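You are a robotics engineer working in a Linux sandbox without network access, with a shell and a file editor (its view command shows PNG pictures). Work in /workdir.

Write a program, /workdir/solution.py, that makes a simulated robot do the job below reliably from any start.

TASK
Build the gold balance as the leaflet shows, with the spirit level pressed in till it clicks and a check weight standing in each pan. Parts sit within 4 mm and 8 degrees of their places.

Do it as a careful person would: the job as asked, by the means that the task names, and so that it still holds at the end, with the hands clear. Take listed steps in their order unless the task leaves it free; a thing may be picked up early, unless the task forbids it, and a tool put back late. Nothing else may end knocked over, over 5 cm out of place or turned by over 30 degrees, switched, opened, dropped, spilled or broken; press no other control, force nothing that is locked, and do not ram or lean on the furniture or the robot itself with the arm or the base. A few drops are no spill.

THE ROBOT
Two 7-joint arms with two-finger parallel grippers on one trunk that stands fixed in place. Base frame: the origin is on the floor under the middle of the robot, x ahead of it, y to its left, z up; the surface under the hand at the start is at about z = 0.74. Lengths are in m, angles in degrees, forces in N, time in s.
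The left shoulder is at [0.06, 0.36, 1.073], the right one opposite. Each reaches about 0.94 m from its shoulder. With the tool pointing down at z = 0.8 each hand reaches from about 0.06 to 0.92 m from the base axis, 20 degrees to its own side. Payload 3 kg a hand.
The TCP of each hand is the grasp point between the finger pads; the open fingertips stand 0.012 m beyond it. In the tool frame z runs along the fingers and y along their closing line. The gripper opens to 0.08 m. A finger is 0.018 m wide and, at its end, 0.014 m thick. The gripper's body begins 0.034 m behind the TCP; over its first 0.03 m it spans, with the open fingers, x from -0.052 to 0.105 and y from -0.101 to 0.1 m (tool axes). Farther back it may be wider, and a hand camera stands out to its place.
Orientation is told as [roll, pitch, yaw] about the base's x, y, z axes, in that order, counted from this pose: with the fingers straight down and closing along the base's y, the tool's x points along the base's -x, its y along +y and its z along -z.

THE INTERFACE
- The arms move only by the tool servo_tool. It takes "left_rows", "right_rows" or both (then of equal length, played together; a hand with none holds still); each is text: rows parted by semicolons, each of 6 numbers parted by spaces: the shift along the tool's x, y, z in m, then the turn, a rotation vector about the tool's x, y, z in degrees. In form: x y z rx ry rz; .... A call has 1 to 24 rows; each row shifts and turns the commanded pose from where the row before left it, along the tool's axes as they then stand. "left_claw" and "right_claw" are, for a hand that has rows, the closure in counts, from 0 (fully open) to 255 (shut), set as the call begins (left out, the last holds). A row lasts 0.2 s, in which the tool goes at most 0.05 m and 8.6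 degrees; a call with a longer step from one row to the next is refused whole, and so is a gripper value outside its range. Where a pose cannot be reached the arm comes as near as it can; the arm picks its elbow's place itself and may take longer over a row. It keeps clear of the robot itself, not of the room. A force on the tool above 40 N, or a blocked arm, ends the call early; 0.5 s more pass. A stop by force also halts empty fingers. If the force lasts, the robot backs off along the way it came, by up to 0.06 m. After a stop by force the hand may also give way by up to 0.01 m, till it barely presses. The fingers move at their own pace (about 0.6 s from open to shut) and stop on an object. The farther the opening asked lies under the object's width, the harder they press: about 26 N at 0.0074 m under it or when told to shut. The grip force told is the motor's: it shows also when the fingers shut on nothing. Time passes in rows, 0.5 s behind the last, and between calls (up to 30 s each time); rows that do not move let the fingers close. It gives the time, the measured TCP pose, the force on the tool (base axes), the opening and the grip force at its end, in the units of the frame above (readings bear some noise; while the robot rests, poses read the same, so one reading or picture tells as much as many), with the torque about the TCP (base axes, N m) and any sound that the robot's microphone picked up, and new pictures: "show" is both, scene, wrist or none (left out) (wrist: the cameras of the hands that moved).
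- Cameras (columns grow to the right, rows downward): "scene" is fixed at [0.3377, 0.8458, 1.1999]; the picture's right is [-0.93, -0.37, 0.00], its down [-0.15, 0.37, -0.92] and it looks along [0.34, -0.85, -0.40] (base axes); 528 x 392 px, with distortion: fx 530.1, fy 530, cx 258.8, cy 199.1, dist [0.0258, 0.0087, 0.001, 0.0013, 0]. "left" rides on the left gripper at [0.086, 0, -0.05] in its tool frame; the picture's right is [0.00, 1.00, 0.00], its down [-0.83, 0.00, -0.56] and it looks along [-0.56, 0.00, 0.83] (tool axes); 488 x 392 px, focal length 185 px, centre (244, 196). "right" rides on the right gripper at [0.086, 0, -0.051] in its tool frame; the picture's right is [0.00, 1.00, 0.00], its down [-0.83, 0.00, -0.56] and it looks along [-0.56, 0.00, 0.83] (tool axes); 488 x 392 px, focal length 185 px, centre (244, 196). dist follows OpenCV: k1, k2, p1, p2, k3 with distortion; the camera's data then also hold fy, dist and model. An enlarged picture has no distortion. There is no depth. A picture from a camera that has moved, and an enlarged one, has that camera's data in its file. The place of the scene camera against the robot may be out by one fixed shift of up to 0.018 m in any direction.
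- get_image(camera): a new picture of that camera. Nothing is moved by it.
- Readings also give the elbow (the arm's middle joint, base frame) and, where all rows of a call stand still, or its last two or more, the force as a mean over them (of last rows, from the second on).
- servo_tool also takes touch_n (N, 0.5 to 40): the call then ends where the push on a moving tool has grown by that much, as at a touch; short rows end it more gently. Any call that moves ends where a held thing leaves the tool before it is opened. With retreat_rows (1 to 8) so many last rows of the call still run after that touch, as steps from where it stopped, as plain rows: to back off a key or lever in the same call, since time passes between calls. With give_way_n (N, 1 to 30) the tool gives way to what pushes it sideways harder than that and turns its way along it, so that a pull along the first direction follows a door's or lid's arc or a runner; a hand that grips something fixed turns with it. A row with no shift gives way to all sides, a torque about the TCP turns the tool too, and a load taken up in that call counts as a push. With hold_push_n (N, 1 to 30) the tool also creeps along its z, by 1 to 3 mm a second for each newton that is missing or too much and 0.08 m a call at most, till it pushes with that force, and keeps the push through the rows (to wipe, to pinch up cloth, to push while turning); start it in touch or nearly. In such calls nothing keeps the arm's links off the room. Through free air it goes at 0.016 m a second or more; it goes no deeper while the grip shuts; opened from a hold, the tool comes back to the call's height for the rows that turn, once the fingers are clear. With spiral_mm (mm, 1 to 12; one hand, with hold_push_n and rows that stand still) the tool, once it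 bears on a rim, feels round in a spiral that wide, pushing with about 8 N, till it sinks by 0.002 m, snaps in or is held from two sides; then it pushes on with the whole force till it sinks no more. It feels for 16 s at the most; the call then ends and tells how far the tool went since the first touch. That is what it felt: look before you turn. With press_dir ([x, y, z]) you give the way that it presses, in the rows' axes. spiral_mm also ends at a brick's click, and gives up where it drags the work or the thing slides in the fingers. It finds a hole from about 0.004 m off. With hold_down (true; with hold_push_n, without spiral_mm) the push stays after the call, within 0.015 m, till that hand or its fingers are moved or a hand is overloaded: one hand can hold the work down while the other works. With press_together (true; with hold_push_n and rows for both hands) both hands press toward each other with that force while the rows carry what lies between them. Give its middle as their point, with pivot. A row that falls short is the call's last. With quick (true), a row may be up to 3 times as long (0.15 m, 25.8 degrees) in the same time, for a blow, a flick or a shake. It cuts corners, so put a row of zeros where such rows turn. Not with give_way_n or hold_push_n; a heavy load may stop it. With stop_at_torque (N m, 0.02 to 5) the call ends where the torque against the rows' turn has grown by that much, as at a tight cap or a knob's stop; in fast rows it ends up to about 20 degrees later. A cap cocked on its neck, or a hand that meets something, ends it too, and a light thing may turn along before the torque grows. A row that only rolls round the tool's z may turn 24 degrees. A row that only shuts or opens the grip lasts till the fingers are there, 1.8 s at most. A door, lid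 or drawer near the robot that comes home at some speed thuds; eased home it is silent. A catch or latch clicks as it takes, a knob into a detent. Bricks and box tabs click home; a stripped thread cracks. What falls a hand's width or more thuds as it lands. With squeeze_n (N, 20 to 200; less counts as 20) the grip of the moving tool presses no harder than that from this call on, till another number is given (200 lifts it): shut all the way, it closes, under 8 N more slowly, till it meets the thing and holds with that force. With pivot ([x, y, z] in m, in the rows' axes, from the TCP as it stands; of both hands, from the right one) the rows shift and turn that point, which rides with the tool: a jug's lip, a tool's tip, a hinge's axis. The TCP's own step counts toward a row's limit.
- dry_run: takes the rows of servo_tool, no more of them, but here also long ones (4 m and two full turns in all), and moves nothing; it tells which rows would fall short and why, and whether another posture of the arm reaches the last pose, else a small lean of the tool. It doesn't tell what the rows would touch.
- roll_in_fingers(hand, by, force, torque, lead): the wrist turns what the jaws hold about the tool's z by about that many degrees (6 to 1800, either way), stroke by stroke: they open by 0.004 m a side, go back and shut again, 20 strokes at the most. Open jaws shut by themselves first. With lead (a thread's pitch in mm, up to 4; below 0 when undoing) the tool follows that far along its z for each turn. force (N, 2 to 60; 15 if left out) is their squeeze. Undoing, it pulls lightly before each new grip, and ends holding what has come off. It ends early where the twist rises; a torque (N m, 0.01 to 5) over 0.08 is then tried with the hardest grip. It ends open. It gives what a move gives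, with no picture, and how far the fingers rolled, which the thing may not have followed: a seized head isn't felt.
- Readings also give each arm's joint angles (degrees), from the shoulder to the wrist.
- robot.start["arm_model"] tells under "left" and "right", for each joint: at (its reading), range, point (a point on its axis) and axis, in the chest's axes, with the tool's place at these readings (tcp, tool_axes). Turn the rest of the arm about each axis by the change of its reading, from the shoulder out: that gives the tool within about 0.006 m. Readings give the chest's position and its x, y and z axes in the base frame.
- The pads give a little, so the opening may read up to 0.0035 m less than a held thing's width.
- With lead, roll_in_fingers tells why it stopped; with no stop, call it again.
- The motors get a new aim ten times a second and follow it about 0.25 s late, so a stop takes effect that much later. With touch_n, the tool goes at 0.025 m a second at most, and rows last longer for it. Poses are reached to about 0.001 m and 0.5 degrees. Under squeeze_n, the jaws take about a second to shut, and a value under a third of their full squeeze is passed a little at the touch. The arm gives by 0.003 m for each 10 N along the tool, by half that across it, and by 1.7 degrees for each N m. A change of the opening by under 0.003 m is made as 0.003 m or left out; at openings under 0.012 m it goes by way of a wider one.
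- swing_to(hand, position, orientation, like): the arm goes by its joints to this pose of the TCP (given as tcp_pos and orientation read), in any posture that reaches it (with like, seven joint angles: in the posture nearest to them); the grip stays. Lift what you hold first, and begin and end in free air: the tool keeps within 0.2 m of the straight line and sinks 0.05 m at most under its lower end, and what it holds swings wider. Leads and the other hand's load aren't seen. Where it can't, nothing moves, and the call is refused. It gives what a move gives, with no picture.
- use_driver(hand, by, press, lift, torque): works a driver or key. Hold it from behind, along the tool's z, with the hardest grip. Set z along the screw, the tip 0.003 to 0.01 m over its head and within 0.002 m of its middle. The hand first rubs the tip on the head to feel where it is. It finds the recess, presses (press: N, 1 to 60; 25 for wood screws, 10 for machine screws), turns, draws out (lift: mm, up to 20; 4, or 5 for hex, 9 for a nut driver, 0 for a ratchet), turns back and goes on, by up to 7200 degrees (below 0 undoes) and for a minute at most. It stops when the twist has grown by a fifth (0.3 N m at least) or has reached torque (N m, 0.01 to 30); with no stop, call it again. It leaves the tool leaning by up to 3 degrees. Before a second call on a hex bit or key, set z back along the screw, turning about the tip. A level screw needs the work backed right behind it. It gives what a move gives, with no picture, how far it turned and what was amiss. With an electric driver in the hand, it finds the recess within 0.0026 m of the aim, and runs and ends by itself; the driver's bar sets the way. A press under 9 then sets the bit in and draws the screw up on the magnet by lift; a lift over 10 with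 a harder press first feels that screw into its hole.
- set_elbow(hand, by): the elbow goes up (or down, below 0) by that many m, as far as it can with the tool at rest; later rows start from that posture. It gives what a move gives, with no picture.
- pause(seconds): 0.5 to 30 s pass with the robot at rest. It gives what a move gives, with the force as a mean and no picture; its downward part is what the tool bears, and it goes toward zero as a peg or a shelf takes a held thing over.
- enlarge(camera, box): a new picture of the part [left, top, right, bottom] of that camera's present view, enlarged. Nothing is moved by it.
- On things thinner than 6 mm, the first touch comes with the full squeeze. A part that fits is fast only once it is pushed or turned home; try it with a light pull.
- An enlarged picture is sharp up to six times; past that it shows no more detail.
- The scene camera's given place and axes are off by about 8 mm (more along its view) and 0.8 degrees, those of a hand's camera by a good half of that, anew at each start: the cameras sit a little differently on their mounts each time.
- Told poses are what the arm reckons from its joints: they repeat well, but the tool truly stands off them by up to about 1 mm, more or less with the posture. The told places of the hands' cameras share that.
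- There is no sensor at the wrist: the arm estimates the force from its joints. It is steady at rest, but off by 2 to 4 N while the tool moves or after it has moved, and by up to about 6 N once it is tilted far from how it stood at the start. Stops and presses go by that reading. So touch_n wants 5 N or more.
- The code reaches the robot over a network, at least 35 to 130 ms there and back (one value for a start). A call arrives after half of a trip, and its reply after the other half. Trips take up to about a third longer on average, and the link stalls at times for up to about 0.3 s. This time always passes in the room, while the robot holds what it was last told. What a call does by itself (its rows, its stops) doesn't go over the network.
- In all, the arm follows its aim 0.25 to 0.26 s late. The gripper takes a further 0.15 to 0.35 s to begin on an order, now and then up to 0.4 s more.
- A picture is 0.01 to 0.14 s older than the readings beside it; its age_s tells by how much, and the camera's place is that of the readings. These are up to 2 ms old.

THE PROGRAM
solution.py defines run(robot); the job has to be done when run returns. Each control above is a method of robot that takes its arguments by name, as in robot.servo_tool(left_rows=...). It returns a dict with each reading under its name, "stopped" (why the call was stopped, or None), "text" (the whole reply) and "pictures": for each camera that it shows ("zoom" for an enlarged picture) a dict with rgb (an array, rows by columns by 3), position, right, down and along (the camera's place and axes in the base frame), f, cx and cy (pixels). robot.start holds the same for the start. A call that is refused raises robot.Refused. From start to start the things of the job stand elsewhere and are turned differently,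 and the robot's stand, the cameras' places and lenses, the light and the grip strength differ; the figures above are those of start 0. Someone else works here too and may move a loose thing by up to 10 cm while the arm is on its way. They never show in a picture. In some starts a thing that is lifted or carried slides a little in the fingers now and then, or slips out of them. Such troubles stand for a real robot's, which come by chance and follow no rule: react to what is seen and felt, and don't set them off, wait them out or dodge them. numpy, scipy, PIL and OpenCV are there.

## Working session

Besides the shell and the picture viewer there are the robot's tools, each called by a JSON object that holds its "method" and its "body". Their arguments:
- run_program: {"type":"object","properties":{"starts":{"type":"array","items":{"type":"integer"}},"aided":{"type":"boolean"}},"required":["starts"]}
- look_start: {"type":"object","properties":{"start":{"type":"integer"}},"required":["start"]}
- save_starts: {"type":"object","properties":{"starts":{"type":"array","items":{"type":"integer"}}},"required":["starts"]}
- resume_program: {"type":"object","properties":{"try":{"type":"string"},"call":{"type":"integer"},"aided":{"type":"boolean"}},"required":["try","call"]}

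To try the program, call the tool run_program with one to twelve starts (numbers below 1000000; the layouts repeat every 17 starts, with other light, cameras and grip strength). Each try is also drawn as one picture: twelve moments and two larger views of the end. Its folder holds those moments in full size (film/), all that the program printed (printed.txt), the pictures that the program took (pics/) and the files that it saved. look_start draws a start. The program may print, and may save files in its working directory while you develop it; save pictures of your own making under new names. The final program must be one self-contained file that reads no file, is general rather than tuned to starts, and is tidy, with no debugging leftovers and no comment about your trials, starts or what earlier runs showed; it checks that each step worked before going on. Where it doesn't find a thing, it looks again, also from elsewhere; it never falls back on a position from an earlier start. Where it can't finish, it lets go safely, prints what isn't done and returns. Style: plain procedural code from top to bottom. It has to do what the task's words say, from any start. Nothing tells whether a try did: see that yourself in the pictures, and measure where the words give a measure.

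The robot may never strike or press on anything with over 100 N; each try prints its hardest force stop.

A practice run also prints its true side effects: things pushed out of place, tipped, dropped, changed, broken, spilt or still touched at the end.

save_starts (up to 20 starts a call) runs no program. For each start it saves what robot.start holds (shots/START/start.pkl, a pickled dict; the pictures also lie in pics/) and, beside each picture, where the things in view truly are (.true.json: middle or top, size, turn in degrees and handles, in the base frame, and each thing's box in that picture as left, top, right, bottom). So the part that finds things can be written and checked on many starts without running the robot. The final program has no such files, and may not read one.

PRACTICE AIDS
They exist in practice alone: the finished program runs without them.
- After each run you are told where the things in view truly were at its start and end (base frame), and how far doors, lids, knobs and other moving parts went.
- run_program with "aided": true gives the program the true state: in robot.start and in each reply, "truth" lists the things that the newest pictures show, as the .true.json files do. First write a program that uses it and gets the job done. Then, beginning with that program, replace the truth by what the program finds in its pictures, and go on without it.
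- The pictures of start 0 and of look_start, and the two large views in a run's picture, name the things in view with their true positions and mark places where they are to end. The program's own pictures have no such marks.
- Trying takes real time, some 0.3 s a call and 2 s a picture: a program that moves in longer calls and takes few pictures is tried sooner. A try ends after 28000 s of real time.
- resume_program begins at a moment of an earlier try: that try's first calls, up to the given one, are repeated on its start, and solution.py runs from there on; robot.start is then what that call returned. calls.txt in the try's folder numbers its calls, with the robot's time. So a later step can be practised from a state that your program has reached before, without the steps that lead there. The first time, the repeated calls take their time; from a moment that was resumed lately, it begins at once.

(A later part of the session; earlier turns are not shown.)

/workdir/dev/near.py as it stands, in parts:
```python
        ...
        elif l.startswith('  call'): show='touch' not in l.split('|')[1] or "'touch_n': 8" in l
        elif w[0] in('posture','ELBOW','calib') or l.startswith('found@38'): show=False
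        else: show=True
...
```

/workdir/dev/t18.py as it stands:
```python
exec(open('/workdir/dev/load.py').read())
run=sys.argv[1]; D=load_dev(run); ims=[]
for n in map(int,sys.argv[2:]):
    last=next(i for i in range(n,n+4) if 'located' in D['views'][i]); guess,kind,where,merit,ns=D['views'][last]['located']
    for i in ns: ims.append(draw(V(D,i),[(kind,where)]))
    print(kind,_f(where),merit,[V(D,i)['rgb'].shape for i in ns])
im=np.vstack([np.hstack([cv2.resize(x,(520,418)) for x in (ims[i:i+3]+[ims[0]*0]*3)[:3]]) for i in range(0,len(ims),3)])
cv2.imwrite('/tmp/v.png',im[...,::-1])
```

{"method": "run_program", "body": {"starts": [4,8,9,11,5,10], "aided": true}}

```text
start 4: the program ran to its end; ended at 1239 s after 592 calls; force stops 0; side effects: none; picture: runs/014_start4/film.png
truly, at the start (base frame, m): balance pillar middle [0.73, 0.271, 0.792], turned 30.0 degrees; gold balance beam middle [0.563, 0.062, 0.768], turned -90.0 degrees; index plate middle [0.602, 0.252, 0.787], turned -90.0 degrees; red pointer middle [0.603, 0.322, 0.777], turned -90.0 degrees; guide post middle [0.777, 0.354, 0.774], turned -58.0 degrees; trim collar middle [0.504, 0.427, 0.754], turned -38.0 degrees; pan carrier middle [0.741, -0.236, 0.756], turned -122.0 degrees; brass pan middle [0.614, -0.294, 0.761], turned 37.0 degrees; check weight middle [0.545, -0.182, 0.764], turned 75.0 degrees; guide post middle [0.513, 0.179, 0.783], turned -115.0 degrees; trim collar middle [0.497, 0.338, 0.754], turned -180.0 degrees; brass pan middle [0.496, 0.01, 0.761], turned 23.0 degrees; check weight middle [0.513, -0.101, 0.764], turned -65.0 degrees; spirit level middle [0.685, 0.418, 0.756], turned 154.0 degrees; balance job board middle [0.623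, 0.062, 0.763], turned -90.0 degrees; balance base middle [0.678, 0.062, 0.761], turned -90.0 degrees
truly, at the end (base frame, m): balance pillar middle [0.684, 0.062, 0.801], turned -90.0 degrees; gold balance beam middle [0.678, 0.062, 0.838], turned -90.0 degrees; index plate middle [0.694, 0.062, 0.856], turned -90.0 degrees; red pointer middle [0.677, 0.062, 0.858], turned -157.0 degrees; guide post middle [0.678, -0.03, 0.793], turned -111.0 degrees; trim collar middle [0.678, 0.017, 0.846], turned -163.0 degrees; pan carrier middle [0.677, 0.154, 0.832], turned 103.0 degrees; brass pan middle [0.679, -0.03, 0.862], turned 58.0 degrees; check weight middle [0.679, -0.03, 0.877], turned 89.0 degrees; guide post middle [0.678, 0.154, 0.793], turned -148.0 degrees; trim collar middle [0.678, 0.108, 0.846], turned 136.0 degrees; brass pan middle [0.677, 0.154, 0.863], turned 38.0 degrees; check weight middle [0.677, 0.153, 0.878], turned -50.0 degrees; spirit level middle [0.645, 0.062, 0.775], turned 32.0 degrees
The balance is built.

start 8: the program ran to its end; ended at 776 s after 375 calls; force stops 0; side effects: none; picture: runs/014_start8/film.png
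truly, at the start (base frame, m): balance pillar middle [0.663, 0.074, 0.792], turned -25.0 degrees; gold balance beam middle [0.507, -0.314, 0.76], turned -3.0 degrees; index plate middle [0.555, 0.102, 0.787], turned -90.0 degrees; red pointer middle [0.553, 0.172, 0.777], turned -90.0 degrees; guide post middle [0.458, 0.12, 0.783], turned -111.0 degrees; trim collar middle [0.586, 0.067, 0.754], turned -109.0 degrees; pan carrier middle [0.726, -0.292, 0.765], turned -153.0 degrees; brass pan middle [0.57, -0.389, 0.761], turned -75.0 degrees; check weight middle [0.463, -0.099, 0.764], turned 122.0 degrees; guide post middle [0.477, 0.078, 0.783], turned -63.0 degrees; trim collar middle [0.419, 0.224, 0.745], turned 11.0 degrees; pan carrier middle [0.703, -0.346, 0.756], turned 145.0 degrees; brass pan middle [0.463, -0.427, 0.761], turned -110.0 degrees; check weight middle [0.533, -0.217, 0.764], turned 87.0 degrees; spirit level middle [0.672, 0.166, 0.756], turned -130.0 degrees; leaflet middle [0.915, -0.005, 0.873], turned -94.0 degrees
truly, at the end (base frame, m): balance pillar middle [0.634, -0.088, 0.801], turned -90.0 degrees; gold balance beam middle [0.628, -0.088, 0.838], turned 90.0 degrees; index plate middle [0.648, -0.088, 0.856], turned -90.0 degrees; red pointer middle [0.553, 0.172, 0.777], turned -90.0 degrees; guide post middle [0.628, -0.179, 0.793], turned -91.0 degrees; trim collar middle [0.628, -0.043, 0.846], turned -98.0 degrees; pan carrier middle [0.726, -0.292, 0.765], turned -153.0 degrees; brass pan middle [0.57, -0.389, 0.761], turned -75.0 degrees; check weight middle [0.463, -0.099, 0.764], turned 122.0 degrees; guide post middle [0.628, 0.004, 0.793], turned -81.0 degrees; trim collar middle [0.395, 0.233, 0.745], turned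 62.0 degrees; pan carrier middle [0.703, -0.346, 0.756], turned 145.0 degrees; brass pan middle [0.463, -0.427, 0.761], turned -110.0 degrees; check weight middle [0.533, -0.217, 0.764], turned 87.0 degrees; spirit level middle [0.595, -0.088, 0.775], turned 103.0 degrees; leaflet middle [0.915, -0.005, 0.873], turned -94.0 degrees
ses[0], kind, where, merit, views)  #dev
    ~~~~~~~~~~~^^^^^^^^^^^^^^^^^^^^^^^^^^^^^^^^^^^^^^^
  File "solution.py", line 1884, in dev_located
    DEV['views'][views[-1]['n']]['located']=(guess,kind,where,merit,[v['n'] for v in views])
                 ~~~~~^^^^
IndexError: list index out of range

start 9: the program ran to its end; ended at 1291 s after 580 calls; force stops 0; side effects: none; picture: runs/014_start9/film.png
truly, at the start (base frame, m): balance pillar middle [0.771, 0.159, 0.792], turned -95.0 degrees; gold balance beam middle [0.514, 0.275, 0.76], turned 100.0 degrees; index plate middle [0.602, 0.252, 0.787], turned -90.0 degrees; red pointer middle [0.603, 0.322, 0.777], turned -90.0 degrees; guide post middle [0.81, 0.385, 0.749], turned -86.0 degrees; trim collar middle [0.658, 0.229, 0.754], turned 30.0 degrees; pan carrier middle [0.683, -0.247, 0.756], turned 2.0 degrees; brass pan middle [0.483, -0.092, 0.761], turned -180.0 degrees; check weight middle [0.617, -0.298, 0.764], turned 18.0 degrees; guide post middle [0.553, 0.468, 0.749], turned 179.0 degrees; trim collar middle [0.561, 0.286, 0.754], turned 43.0 degrees; pan carrier middle [0.815, 0.119, 0.747], turned -93.0 degrees; brass pan middle [0.572, 0.032, 0.761], turned 169.0 degrees; check weight middle [0.504, 0.033, 0.764], turned -77.0 degrees; spirit level middle [0.597, 0.152, 0.756], turned 89.0 degrees; balance base middle [0.678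, 0.062, 0.761], turned -90.0 degrees
truly, at the end (base frame, m): balance pillar middle [0.684, 0.062, 0.801], turned -90.0 degrees; gold balance beam middle [0.678, 0.062, 0.838], turned 90.0 degrees; index plate middle [0.698, 0.062, 0.856], turned -90.0 degrees; red pointer middle [0.678, 0.062, 0.858], turned -162.0 degrees; guide post middle [0.677, 0.154, 0.793], turned -88.0 degrees; trim collar middle [0.678, 0.108, 0.846], turned -67.0 degrees; pan carrier middle [0.679, -0.03, 0.832], turned 169.0 degrees; brass pan middle [0.679, -0.03, 0.863], turned -146.0 degrees; check weight middle [0.678, -0.029, 0.877], turned 41.0 degrees; guide post middle [0.678, -0.03, 0.793], turned 90.0 degrees; trim collar middle [0.678, 0.016, 0.846], turned -4.0 degrees; pan carrier middle [0.678, 0.154, 0.832], turned 34.0 degrees; brass pan middle [0.678, 0.154, 0.863], turned 169.0 degrees; check weight middle [0.678, 0.154, 0.877], turned -73.0 degrees; spirit level middle [0.645, 0.062, 0.775], turned 110.0 degrees
The balance is built.

start 11: the program ran to its end; ended at 1159 s after 555 calls; force stops 0; side effects: none; picture: runs/014_start11/film.png
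truly, at the start (base frame, m): balance pillar middle [0.902, 0.174, 0.783], turned -5.0 degrees; gold balance beam middle [0.604, 0.028, 0.76], turned 70.0 degrees; index plate middle [0.702, 0.152, 0.787], turned -90.0 degrees; red pointer middle [0.703, 0.222, 0.777], turned -90.0 degrees; guide post middle [0.684, 0.092, 0.783], turned 167.0 degrees; trim collar middle [0.597, 0.323, 0.754], turned 18.0 degrees; pan carrier middle [0.772, -0.249, 0.756], turned -145.0 degrees; brass pan middle [0.587, -0.353, 0.761], turned 147.0 degrees; check weight middle [0.818, -0.372, 0.764], turned 126.0 degrees; guide post middle [0.862, 0.26, 0.783], turned -170.0 degrees; trim collar middle [0.596, 0.199, 0.754], turned -135.0 degrees; pan carrier middle [0.853, -0.28, 0.756], turned -179.0 degrees; brass pan middle [0.688, -0.335, 0.761], turned 158.0 degrees; check weight middle [0.593, -0.148, 0.764], turned 55.0 degrees; spirit level middle [0.805, 0.328, 0.756], turned -94.0 degrees; balance job board middle [0.723, -0.038, 0.763], turned -90.0 degrees
truly, at the end (base frame, m): balance pillar middle [0.784, -0.037, 0.801], turned -90.0 degrees; gold balance beam middle [0.779, -0.037, 0.838], turned 90.0 degrees; index plate middle [0.799, -0.038, 0.856], turned -90.0 degrees; red pointer middle [0.779, -0.038, 0.858], turned -75.0 degrees; guide post middle [0.778, 0.054, 0.793], turned 70.0 degrees; trim collar middle [0.779, -0.083, 0.846], turned -64.0 degrees; pan carrier middle [0.779, 0.055, 0.832], turned 79.0 degrees; brass pan middle [0.778, -0.129, 0.862], turned 165.0 degrees; check weight middle [0.778, -0.128, 0.877], turned 142.0 degrees; guide post middle [0.778, -0.13, 0.793], turned 132.0 degrees; trim collar middle [0.779, 0.008, 0.846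], turned 122.0 degrees; pan carrier middle [0.778, -0.13, 0.832], turned 170.0 degrees; brass pan middle [0.779, 0.055, 0.863], turned 123.0 degrees; check weight middle [0.779, 0.054, 0.877], turned 66.0 degrees; spirit level middle [0.745, -0.038, 0.775], turned 147.0 degrees
The balance is built.

start 5: the program ran to its end; ended at 1321 s after 660 calls; force stops 0; side effects: none; picture: runs/014_start5/film.png
truly, at the start (base frame, m): balance pillar middle [0.818, 0.197, 0.75], turned 96.0 degrees; gold balance beam middle [0.563, 0.062, 0.768], turned -90.0 degrees; index plate middle [0.602, 0.252, 0.787], turned -90.0 degrees; red pointer middle [0.603, 0.322, 0.777], turned -90.0 degrees; guide post middle [0.568, 0.257, 0.783], turned -132.0 degrees; trim collar middle [0.639, 0.219, 0.754], turned 69.0 degrees; pan carrier middle [0.731, -0.218, 0.756], turned -168.0 degrees; brass pan middle [0.538, -0.146, 0.761], turned -94.0 degrees; check weight middle [0.488, -0.01, 0.764], turned 143.0 degrees; guide post middle [0.53, 0.221, 0.783], turned -58.0 degrees; trim collar middle [0.574, 0.211, 0.754], turned 36.0 degrees; pan carrier middle [0.772, -0.212, 0.765], turned -30.0 degrees; brass pan middle [0.642, -0.252, 0.761], turned 86.0 degrees; check weight middle [0.601, 0.016, 0.764], turned -9.0 degrees; spirit level middle [0.521, 0.255, 0.756], turned 3.0 degrees; balance job board middle [0.623, 0.062, 0.763], turned -90.0 degrees
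truly, at the end (base frame, m): balance pillar middle [0.684, 0.062, 0.801], turned -90.0 degrees; gold balance beam middle [0.679, 0.062, 0.838], turned 90.0 degrees; index plate middle [0.699, 0.062, 0.856], turned -90.0 degrees; red pointer middle [0.679, 0.062, 0.858], turned -178.0 degrees; guide post middle [0.679, 0.154, 0.793], turned -158.0 degrees; trim collar middle [0.679, 0.108, 0.846], turned 100.0 degrees; brass pan middle [0.679, 0.153, 0.863], turned -63.0 degrees; check weight middle [0.678, -0.029, 0.877], turned 124.0 degrees; guide post middle [0.678, -0.03, 0.793], turned -53.0 degrees; trim collar middle [0.678, 0.016, 0.846], turned 47.0 degrees; pan carrier middle [0.678, -0.03, 0.832], turned 13.0 degrees; brass pan middle [0.678, -0.03, 0.862], turned 109.0 degrees; check weight middle [0.679, 0.152, 0.877], turned -42.0 degrees; spirit level middle [0.645, 0.062, 0.775], turned -158.0 degrees
The balance is built.

start 10: the program ran to its end; ended at 1617 s after 715 calls; force stops 0; side effects: none; picture: runs/014_start10/film.png
truly, at the start (base frame, m): balance pillar middle [0.783, -0.111, 0.783], turned 53.0 degrees; gold balance beam middle [0.563, -0.038, 0.768], turned -90.0 degrees; index plate middle [0.602, 0.152, 0.787], turned -90.0 degrees; red pointer middle [0.603, 0.222, 0.777], turned -90.0 degrees; guide post middle [0.512, 0.283, 0.783], turned 118.0 degrees; trim collar middle [0.493, -0.062, 0.754], turned 15.0 degrees; pan carrier middle [0.78, -0.169, 0.747], turned -50.0 degrees; brass pan middle [0.535, -0.399, 0.761], turned 95.0 degrees; check weight middle [0.515, -0.1, 0.764], turned -79.0 degrees; guide post middle [0.511, 0.221, 0.783], turned 43.0 degrees; trim collar middle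 [0.565, 0.318, 0.754], turned -112.0 degrees; pan carrier middle [0.676, -0.357, 0.756], turned -5.0 degrees; brass pan middle [0.505, -0.304, 0.761], turned -118.0 degrees; check weight middle [0.744, -0.368, 0.764], turned -137.0 degrees; spirit level middle [0.462, 0.051, 0.748], turned 88.0 degrees; balance base middle [0.678, -0.038, 0.761], turned -90.0 degrees
truly, at the end (base frame, m): balance pillar middle [0.684, -0.038, 0.801], turned -90.0 degrees; gold balance beam middle [0.678, -0.038, 0.838], turned 91.0 degrees; index plate middle [0.694, -0.037, 0.856], turned -90.0 degrees; red pointer middle [0.515, 0.096, 0.755], turned -45.0 degrees; guide post middle [0.678, -0.129, 0.793], turned 13.0 degrees; trim collar middle [0.678, 0.008, 0.846], turned 21.0 degrees; pan carrier middle [0.78, -0.169, 0.747], turned -50.0 degrees; brass pan middle [0.535, -0.399, 0.761], turned 95.0 degrees; check weight middle [0.515, -0.1, 0.764], turned -79.0 degrees; guide post middle [0.678, 0.054, 0.793], turned 50.0 degrees; trim collar middle [0.679, -0.084, 0.846], turned 157.0 degrees; pan carrier middle [0.676, -0.357, 0.756], turned -5.0 degrees; brass pan middle [0.505, -0.304, 0.761], turned -118.0 degrees; check weight middle [0.744, -0.368, 0.764], turned -137.0 degrees; spirit level middle [0.645, -0.038, 0.775], turned 168.0 degrees
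Not set in: pointer, left carrier, right carrier, left pan, right pan, left weight, right weight.
```

```bash
cd /workdir; tail -32 runs/014_start8/log.txt | grep -v "^  File\|^    " | cut -c1-200; echo; sed -n '/STEP right collar/,$p' runs/014_start10/log.txt | grep -v "posture\|ELBOW" | cut -c1-190 | head -70
```

```text
  call {} | heard: thud / row 22 (right hand): the held thing left the tool
DROPPED 0.00 <[505.1 95.8 910.0] [28.4 -69.6 109.7]>
located@126 right collar collar 0.03 [506.3 91.2 754.2] err[111.3 -141.8 9.2] tilt 94/180
ELBOW right [0.10 -15.5 -13.4 146.6 -4.9 48.7 -9.6]
found@153 col18(933,538,t16)
Traceback (most recent call last):
IndexError: list index out of range

END 775.2 real 1176.7 cpu 204.3

STEP right collar 912.0
plan pointer left STOP [534 70 753] t70 7.1 w12 grip [4 -2 25] lean50 tw77 -> lean20 tw79 
pregrasp@167 pointer 0.76 [0.02 0.47 0.00]
grasped 10.1 12.0 [0.07 0.33 0.27]
inhand@168 [0.61 0.58 0.54] [-0.08 0.08 -0.02 0.01] prior err[-0.29 0.25 1.98] tilt 70/71 fit err[-0.29 0.36 2.03] tilt 70/71
  call {'touch_n': 6} | row 3 (left hand): touch
lowered [1.01 -0.55 0.17] [-0.30 1.70 0.70]
located@169 left pointer pointer 0.72 [516.7 52.1 756.3] err[-0.34 1.13 1.30] tilt 89/90
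plan pointer right STOP [534 115 753] t70 1.34 w12 grip [-9 0 13] lean4 tw2 -> lean15 tw-0 
pregrasp@172 pointer 0.76 [-0.14 -0.75 -0.10]
grasped 10.5 12.0 [-0.67 -1.58 0.38]
  call {} | row 8 (right hand): the held thing left the tool
DROPPED 0.00 <[533.6 114.6 767.2] [79.6 33.1 -114.7]>
located@173 right pointer pointer 0.72 [492.9 80.8 755.4] err[-0.15 0.76 0.43] tilt 90/90
plan pointer right STOP [534 70 753] t70 1.39 w12 grip [-9 0 13] lean5 tw2 -> lean15 tw3 
pregrasp@176 pointer 0.75 [0.31 -0.03 0.01]
grasped 10.5 12.0 [-0.19 0.03 -0.36]
inhand@177 [0.79 0.75 0.67] [0.01 0.24 -0.06 0.38] prior err[-0.38 0.72 0.55] tilt 70/70 fit err[-0.54 0.89 0.62] tilt 70/70
  call {'touch_n': 6} | row 3 (right hand): touch
lowered [0.72 0.43 -0.22] [1.50 0.70 -0.50]
located@178 right pointer pointer 0.70 [516.2 50.7 755.6] err[0.18 0.66 0.64] tilt 90/90
plan pointer right STOP [534 115 753] t70 1.38 w12 grip [-9 0 13] lean5 tw4 -> lean15 tw-0 
pregrasp@181 pointer 0.76 [-0.09 0.15 -0.03]
grasped 10.5 12.0 [-0.14 -0.22 -0.30]
inhand@182 [0.79 0.76 0.68] [-0.27 0.15 -0.35 0.50] prior err[-0.34 0.28 0.76] tilt 70/70 fit err[-0.20 0.64 1.03] tilt 69/70
  call {'touch_n': 6} | row 3 (right hand): touch
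lowered [0.47 0.03 0.12] [0.80 0.40 -1.30]
located@183 right pointer pointer 0.74 [515.6 95.6 755.4] err[-0.37 0.60 0.38] tilt 90/90
plan pointer right STOP [534 70 753] t70 1.34 w12 grip [-9 0 13] lean10 tw-0 -> lean10 tw3 
pregrasp@186 pointer 0.77 [-0.09 0.18 -0.07]
grasped 10.5 12.0 [-0.11 0.23 -0.61]
inhand@187 [0.77 0.74 0.66] [-0.74 0.14 -0.70 0.27] prior err[-0.16 -0.37 -0.76] tilt 70/70 fit err[0.34 0.33 -0.19] tilt 70/70
  call {'touch_n': 6} | row 3 (right hand): touch
lowered [1.05 0.31 -0.39] [-0.30 -0.30 -1.30]
located@188 right pointer pointer 0.76 [516.0 51.7 755.2] err[0.01 0.70 0.23] tilt 90/90
plan pointer right STOP [534 115 753] t70 1.39 w12 grip [-9 0 13] lean5 tw3 -> lean15 tw-0 
pregrasp@191 pointer 0.75 [0.13 0.45 0.04]
grasped 10.5 12.0 [-0.48 0.11 -0.25]
inhand@192 [0.78 0.75 0.67] [0.63 0.43 0.47 0.13] prior err[0.50 1.11 2.07] tilt 70/72 fit err[-0.32 0.90 1.77] tilt 70/72
  call {'touch_n': 6} | row 3 (right hand): touch
lowered [0.95 -0.06 0.20] [0.00 1.80 -0.20]
located@193 right pointer pointer 0.75 [516.7 95.4 755.5] err[-0.32 0.35 0.53] tilt 90/90
plan pointer right STOP [534 70 753] t70 1.28 w12 grip [-9 0 13] lean10 tw0 -> lean10 tw3 
pregrasp@196 pointer 0.77 [-0.08 0.31 -0.07]
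grasped 10.5 12.0 [-0.36 -0.29 -0.56]
inhand@197 [0.76 0.74 0.66] [-0.81 0.31 -0.72 0.05] prior err[0.35 -0.40 -0.82] tilt 70/70 fit err[0.78 0.47 -0.26] tilt 70/70
  call {'touch_n': 6} | row 3 (right hand): touch
lowered [0.20 0.66 -0.50] [0.30 1.70 -1.40]
located@198 right pointer pointer 0.75 [515.7 49.7 755.5] err[-0.34 0.72 0.45] tilt 90/90
plan pointer right STOP [534 115 753] t70 1.38 w12 grip [-9 0 13] lean5 tw3 -> lean15 tw-0 
pregrasp@201 pointer 0.75 [0.22 0.20 0.01]
grasped 10.5 12.0 [-0.74 0.42 -0.00]
inhand@202 [0.80 0.76 0.68] [-0.12 0.11 -0.20 0.31] prior err[0.37 0.72 0.77] tilt 70/70 fit err[0.41 0.92 0.93] tilt 70/70
  call {'touch_n': 6} | row 3 (right hand): touch
lowered [0.47 0.19 -0.18] [-0.20 0.90 -0.80]
located@203 right pointer pointer 0.74 [515.5 95.7 755.3] err[-0.53 0.66 0.35] tilt 90/90
plan pointer right STOP [534 70 753] t70 1.34 w12 grip [-9 0 13] lean10 tw0 -> lean10 tw3 
pregrasp@206 pointer 0.77 [0.08 0.06 -0.06]
grasped 10.5 12.0 [-0.47 -0.59 0.05]
inhand@207 [0.78 0.75 0.67] [-0.48 0.04 -0.48 0.16] prior err[0.19 -0.21 0.13] tilt 70/70 fit err[0.56 0.21 0.51] tilt 70/70
  call {'touch_n': 6} | row 3 (right hand): touch
lowered [0.55 0.32 -0.89] [0.70 1.00 -1.30]
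located@208 right pointer pointer 0.75 [515.3 51.2 755.5] err[-0.65 0.16 0.46] tilt 90/90
plan pointer right STOP [534 115 753] t70 1.38 w12 grip [-9 0 13] lean5 tw3 -> lean15 tw-0 
pregrasp@211 pointer 0.76 [0.08 -0.10 -0.04]
grasped 10.5 12.0 [-0.36 -0.44 0.40]
inhand@212 [0.78 0.76 0.68] [-0.46 0.19 -0.44 -0.03] prior err[0.37 0.14 -0.60] tilt 70/70 fit err[0.64 0.67 -0.30] tilt 70/70
  call {'touch_n': 6} | row 3 (right hand): touch
lowered [0.24 0.07 -0.05] [0.10 1.50 -1.50]
located@213 right pointer pointer 0.73 [515.3 95.6 755.4] err[-0.69 0.57 0.45] tilt 90/90
```

```bash
cd /workdir; sed -i "s/        elif w\[0\] in('posture'/        elif l.startswith('inspected'): show=float(l.split('[')[0].split()[-1])<0.5\n        elif w[0] in('posture'/" dev/near.py; python dev/near.py 014_start4 014_start9 014_start11 014_start5 | cut -c1-170
```

```text
== 014_start11
          located@38 right weight weight 0.53 [818.6 -371.9 764.5] err[0.63 0.13 0.55] tilt 1/0
          located@53 right weight weight 0.51 [593.6 -148.1 763.9] err[0.61 -0.10 -0.14] tilt 0/0
          lowered [-0.30 0.10 2.72] [0.80 1.60 1.50]
          SPIRAL [-0.00 -0.00 0.42] [0.40 0.50 3.0]
right pos off seat index plate [0.25 -0.07 0.17] 179.9
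right pos plan plate left STOP [704 152 751] t0 3.5 w3 grip [0 -2 58] lean16 tw-62 -> lean15 tw108 
right pos lowered [0.24 0.37 12.6] [-0.60 0.10 0.90]
right pos SPIRAL [-0.06 0.17 -0.02] [-0.50 -0.20 0.80]
pointer   plan carrier right STOP [619 -78 752] t80 10.6 w10 grip [-17 4 39] lean22 tw30 -> lean10 tw-29 
pointer   plan carrier right final 7.3 w18 grip [-6 0 45] lean44 tw60 -> lean35 tw-30 short5
pointer   lowered [-0.05 0.49 5.9] [-1.20 0.80 1.00]
left carr plan carrier right STOP [619 -93 752] t80 8.2 w10 grip [-17 2 39] lean14 tw-5 -> lean16 tw-27 
left carr plan carrier right final 7.2 w18 grip [-6 0 45] lean44 tw61 -> lean35 tw50 short5
left carr lowered [0.08 -0.34 4.5] [-0.20 0.60 2.30]
right wei END 1159.0 real 1629.3 cpu 249.5
== 014_start4
          located@47 right weight weight 0.47 [545.4 -182.2 763.3] err[0.36 -0.21 -0.66] tilt 2/0
          located@50 right weight weight 0.47 [513.3 -101.1 763.7] err[0.32 -0.08 -0.34] tilt 3/0
          located@56 left beam beam 0.51 [563.6 61.6 767.6] err[0.59 -0.40 -0.38] tilt 0/0
          lowered [-0.39 0.11 2.30] [-0.50 0.40 -1.90]
right pos off seat index plate [0.77 0.53 0.63] 179.9
index pla inhand@117 [0.60 0.64 0.56] [2.01 -0.01 -4.0 1.88] prior err[0.80 -0.67 -0.38] tilt 0/0 fit err[0.80 0.61 3.9] tilt 2/0
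index pla lowered [-0.64 -0.33 2.28] [-0.10 1.10 -1.10]
right col plan pointer right final 8.1 w12 grip [-1 1 25] lean30 tw1 -> lean30 tw-34 
right col   call {} | right hand out of reach, approached as far as the arm can: row 4 (row 4: the arm would meet the other arm; short by 0.02 m and 0.0 degrees)
right col   call {} | right hand out of reach, approached as far as the arm can: row 1 (row 1: the arm would meet the other arm; short by 0.02 m and 0.0 degrees)
right col TAKING BACK
right col lowered [-0.04 1.08 6.0] [0.40 2.10 0.80]
right col SPIRAL [-0.04 0.48 0.15] [0.30 3.5 2.30]
right col plan pointer right final 10.3 w12 grip [2 -1 25] lean35 tw152 -> lean35 tw146 
right col   call {} | right hand out of reach, approached as far as the arm can: row 4 (row 4: the arm would meet the other arm; short by 0.029 m and 0.0 degrees)
right col   call {} | right hand out of reach, approached as far as the arm can: row 1 (row 1: the arm would meet the other arm; short by 0.028 m and 0.0 degrees)
right col TAKING BACK
right col lowered [0.04 0.60 5.8] [1.90 1.30 -0.10]
right col SPIRAL [-0.86 -0.40 -0.27] [1.10 2.10 0.10]
right col plan pointer right final 10.3 w12 grip [1 0 25] lean30 tw14 -> lean30 tw-34 
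right col inhand@142 [0.63 0.64 0.57] [-0.44 -0.60 0.14 5.2] prior err[0.35 -0.04 -0.84] tilt 0/1 fit err[0.80 -0.63 -0.73] tilt 5/1
right col lowered [0.42 0.62 8.3] [0.50 0.60 -0.70]
right col SPIRAL [-3.9 0.12 1.01] [0.20 1.20 1.90]
pointer   plan carrier right STOP [548 -18 752] t80 3.7 w7 grip [-8 0 18] lean1 tw-43 -> lean0 tw56 
pointer   located@148 right carrier carrier 0.49 [548.4 -43.6 755.5] err[0.43 0.41 -0.48] tilt 80/80
pointer   plan carrier left final 10.2 w18 grip [-7 0 45] lean30 tw-49 -> lean50 tw19 short6
pointer   lowered [-0.48 -0.35 5.5] [-1.60 0.80 -1.50]
left carr plan carrier right STOP [533 -83 752] t80 8.6 w10 grip [-17 2 39] lean15 tw163 -> lean16 tw-32 
left carr inhand@157 [0.31 0.42 0.30] [0.49 -0.59 -3.7 -0.03] prior err[-0.92 0.67 0.00] tilt 80/84 fit err[-0.62 -0.56 3.5] tilt 80/84
left carr   call {'touch_n': 8} | row 3 (right hand): touch
left carr lowered [0.22 0.17 3.5] [2.10 0.00 2.80]
left carr located@158 right carrier carrier 0.55 [534.4 -58.5 755.8] err[0.38 -0.51 -0.21] tilt 80/80
left carr plan carrier right final 7.9 w18 grip [-7 0 45] lean30 tw57 -> lean50 tw85 short6
left carr lowered [0.57 -0.02 5.8] [1.40 1.40 2.30]
right wei inspected index plate 0.43 [-1.06 0.49 -0.68]
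right wei END 1238.7 real 1762.8 cpu 274.3
== 014_start5
          located@50 right weight weight 0.47 [487.7 -10.9 764.0] err[-0.29 -0.91 0.01] tilt 2/0
          located@56 left beam beam 0.51 [562.6 60.9 768.1] err[-0.36 -1.13 0.11] tilt 1/0
          plan level left STOP [532 76 749] t0 3.8 w16 grip [0 0 15] lean10 tw153 -> lean10 tw31 
          lowered [0.52 0.26 2.35] [0.10 -1.00 0.20]
spirit le plan pillar left STOP [628 -176 759] t90 1.60 w24 grip [0 6 43] lean6 tw19 -> lean5 tw131 
spirit le plan pillar left final 14.3 w36 grip [6 17 70] lean40 tw131 -> lean50 tw-66 
right col plan pointer left final 6.9 w12 grip [0 1 24] lean25 tw92 -> lean25 tw26 
pointer   plan carrier right STOP [532 -19 752] t80 5.0 w7 grip [-10 0 18] lean15 tw-92 -> lean15 tw55 
pointer   located@143 right carrier carrier 0.49 [532.4 -44.8 756.0] err[-0.56 -0.78 -0.04] tilt 80/80
pointer   plan carrier left final 9.8 w18 grip [-6 0 45] lean30 tw-48 -> lean50 tw19 short6
pointer   pregrasp@146 carrier 0.47 [-0.16 -0.01 -0.03]
pointer   lowered [-0.52 0.24 6.2] [-2.30 -1.10 1.50]
left carr lowered [-0.11 0.46 3.2] [-0.60 -4.5 -0.20]
right car grasped 55.7 58.0 [-0.73 0.70 0.49]
right wei off seat index plate [2.20 0.43 -0.88] 0.56
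right wei off seat left weight [0.43 -1.53 1.93] 0.26
right wei END 1320.5 real 1885.1 cpu 309.6
== 014_start9
          located@38 right weight weight 0.50 [617.0 -297.5 763.2] err[0.05 0.51 -0.79] tilt 2/0
          located@50 left weight weight 0.45 [503.4 33.4 763.6] err[-0.56 0.43 -0.40] tilt 1/0
          located@53 left carrier carrier 0.53 [814.5 119.8 746.9] err[-0.47 0.76 -0.13] tilt 79/79
          located@68 left beam beam 0.47 [513.5 275.8 759.2] err[-0.46 0.76 -0.75] tilt 1/0
pillar    plan post left STOP [547 -91 758] t90 1.43 w18 grip [-6 0 31] lean10 tw2 -> lean10 tw131 
pillar    plan post left final 13.6 w18 grip [-11 0 61] lean35 tw129 -> lean55 tw19 
pillar      call {} | left hand out of reach, approached as far as the arm can: row 3 (row 3: joint 6 at its end (1 is at the shoulder); short by 0.017 m and 0.0 degrees)
pillar      call {} | left hand out of reach, approached as far as the arm can: row 4 (row 4: joint 6 at its end (1 is at the shoulder); short by 0.016 m and 0.0 degrees)
pillar    TAKING BACK
pillar      call {} | row 3 (left hand): the held thing left the tool
pillar    DROPPED 0.00 <[547.5 -91.8 771.7] [-69.3 68.9 69.7]>
pillar    plan post right final 14.2 w18 grip [-11 0 61] lean35 tw56 -> lean55 tw-63 
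left post plan post left STOP [547 -91 758] t90 1.26 w18 grip [-5 0 32] lean4 tw78 -> lean5 tw131 
left post plan post left final 10.5 w18 grip [-11 0 52] lean35 tw129 -> lean55 tw78 
left post lowered [0.04 0.23 11.5] [1.90 -2.40 0.40]
left post SPIRAL [-4.9 -1.87 0.02] [1.30 -1.60 0.60]
index pla located@127 left beam beam 0.55 [677.3 62.4 837.3] err[-0.65 0.37 -0.71] tilt 1/0
right col plan pointer left final 7.1 w12 grip [1 1 24] lean25 tw76 -> lean25 tw26 
pointer   plan carrier left STOP [517 53 752] t80 4.3 w7 grip [-8 0 24] lean11 tw-4 -> lean10 tw122 
pointer   located@147 left carrier carrier 0.49 [517.3 76.6 755.7] err[-0.71 0.62 -0.27] tilt 80/80
pointer   plan carrier left final 10.2 w18 grip [-6 0 45] lean50 tw120 -> lean30 tw86 short5
pointer   pregrasp@150 carrier 0.47 [0.20 -0.13 -0.01]
pointer   lowered [0.05 0.14 5.1] [2.40 -0.40 1.30]
left carr plan carrier right final 7.7 w18 grip [-7 0 45] lean33 tw-95 -> lean45 tw62 short6
left carr pregrasp@155 carrier 0.42 [-0.01 -0.35 0.03]
left carr plan carrier right final 7.9 w18 grip [-7 0 45] lean35 tw-94 -> lean45 tw62 short6
left carr pregrasp@159 carrier 0.49 [0.08 -0.10 0.01]
left carr lowered [0.55 -0.17 6.3] [1.20 0.10 0.40]
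right car grasped 55.6 58.0 [-0.34 0.31 -0.09]
right wei off seat index plate [2.34 0.48 -0.61] 3.3
right wei END 1291.2 real 1853.3 cpu 315.3
```

```bash
cd /workdir; for s in 4 11; do grep -n "plate" runs/014_start$s/log.txt | grep -v found | cut -c1-150; done; python dev/t18.py 014_start4 $(grep "located.*plate plate" runs/014_start4/log.txt | sed 's/located@\([0-9]*\).*/\1/' | head -3)
```

```text
16:located@62 left plate plate 0.71 [602.1 251.6 786.5] err[0.08 -0.39 -0.48] tilt 2/2
67:plan plate left final 1.22 w3 grip [0 -1 58] lean2 tw101 -> lean0 tw-65 
68:pregrasp@106 plate 0.75 [0.05 0.09 0.02]
74:located@108 left plate plate 0.75 [697.3 62.4 855.8] err[0.32 0.40 -0.18] tilt 0/0
75:off seat index plate [0.77 0.53 0.63] 179.9
76:plan plate left final 1.26 w3 grip [0 -1 58] lean0 tw115 -> lean0 tw-65 
77:pregrasp@111 plate 0.85 [0.01 -0.10 0.00]
83:located@113 left plate plate 0.86 [697.2 61.9 855.4] err[0.17 -0.10 -0.62] tilt 0/0
84:off seat index plate [0.57 -0.01 0.19] 0.35
85:STEP index plate 588.8
236:inspected index plate 0.43 [-1.06 0.49 -0.68]
237:off seat index plate [-0.60 0.54 -0.48] 0.68
13:located@62 left plate plate 0.72 [702.2 152.2 787.4] err[0.21 0.16 0.39] tilt 2/2
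63:plan plate left final 5.7 w3 grip [0 2 58] lean25 tw-72 -> lean25 tw118 
64:pregrasp@106 plate 0.82 [0.33 -0.15 0.01]
69:located@108 left plate plate 0.79 [795.4 -37.8 856.3] err[0.43 -0.81 0.30] tilt 4/4
70:off seat index plate [0.25 -0.07 0.17] 179.9
71:plan plate left STOP [704 152 751] t0 3.5 w3 grip [0 -2 58] lean16 tw-62 -> lean15 tw108 
72:pregrasp@111 plate 0.85 [0.13 0.05 -0.01]
79:located@113 left plate plate 0.89 [703.9 151.8 787.5] err[0.93 -0.19 0.52] tilt 0/0
80:plan plate right final 3.6 w3 grip [0 -2 58] lean20 tw52 -> lean20 tw67 
81:pregrasp@116 plate 0.84 [-0.23 -0.03 0.01]
87:located@118 right plate plate 0.85 [799.1 -37.8 856.5] err[0.14 0.22 0.49] tilt 3/4
88:off seat index plate [1.15 -0.04 0.35] 3.3
89:STEP index plate 643.4
203:inspected index plate 0.73 [-0.55 -0.29 -0.00]
204:off seat index plate [0.71 -0.29 0.34] 3.8
plate <[603.2 251.6 750.5] [2.90 -0.15 -179.8]> 0.706761757013208 [(392, 488, 3), (392, 488, 3), (392, 488, 3)]
plate <[697.3 62.4 819.8] [-0.10 -0.11 -179.9]> 0.7479719959514335 [(392, 488, 3), (392, 488, 3), (392, 488, 3)]
plate <[697.0 61.8 819.4] [-0.16 0.22 0.23]> 0.862568594280642 [(392, 488, 3), (392, 488, 3), (392, 488, 3)]
```

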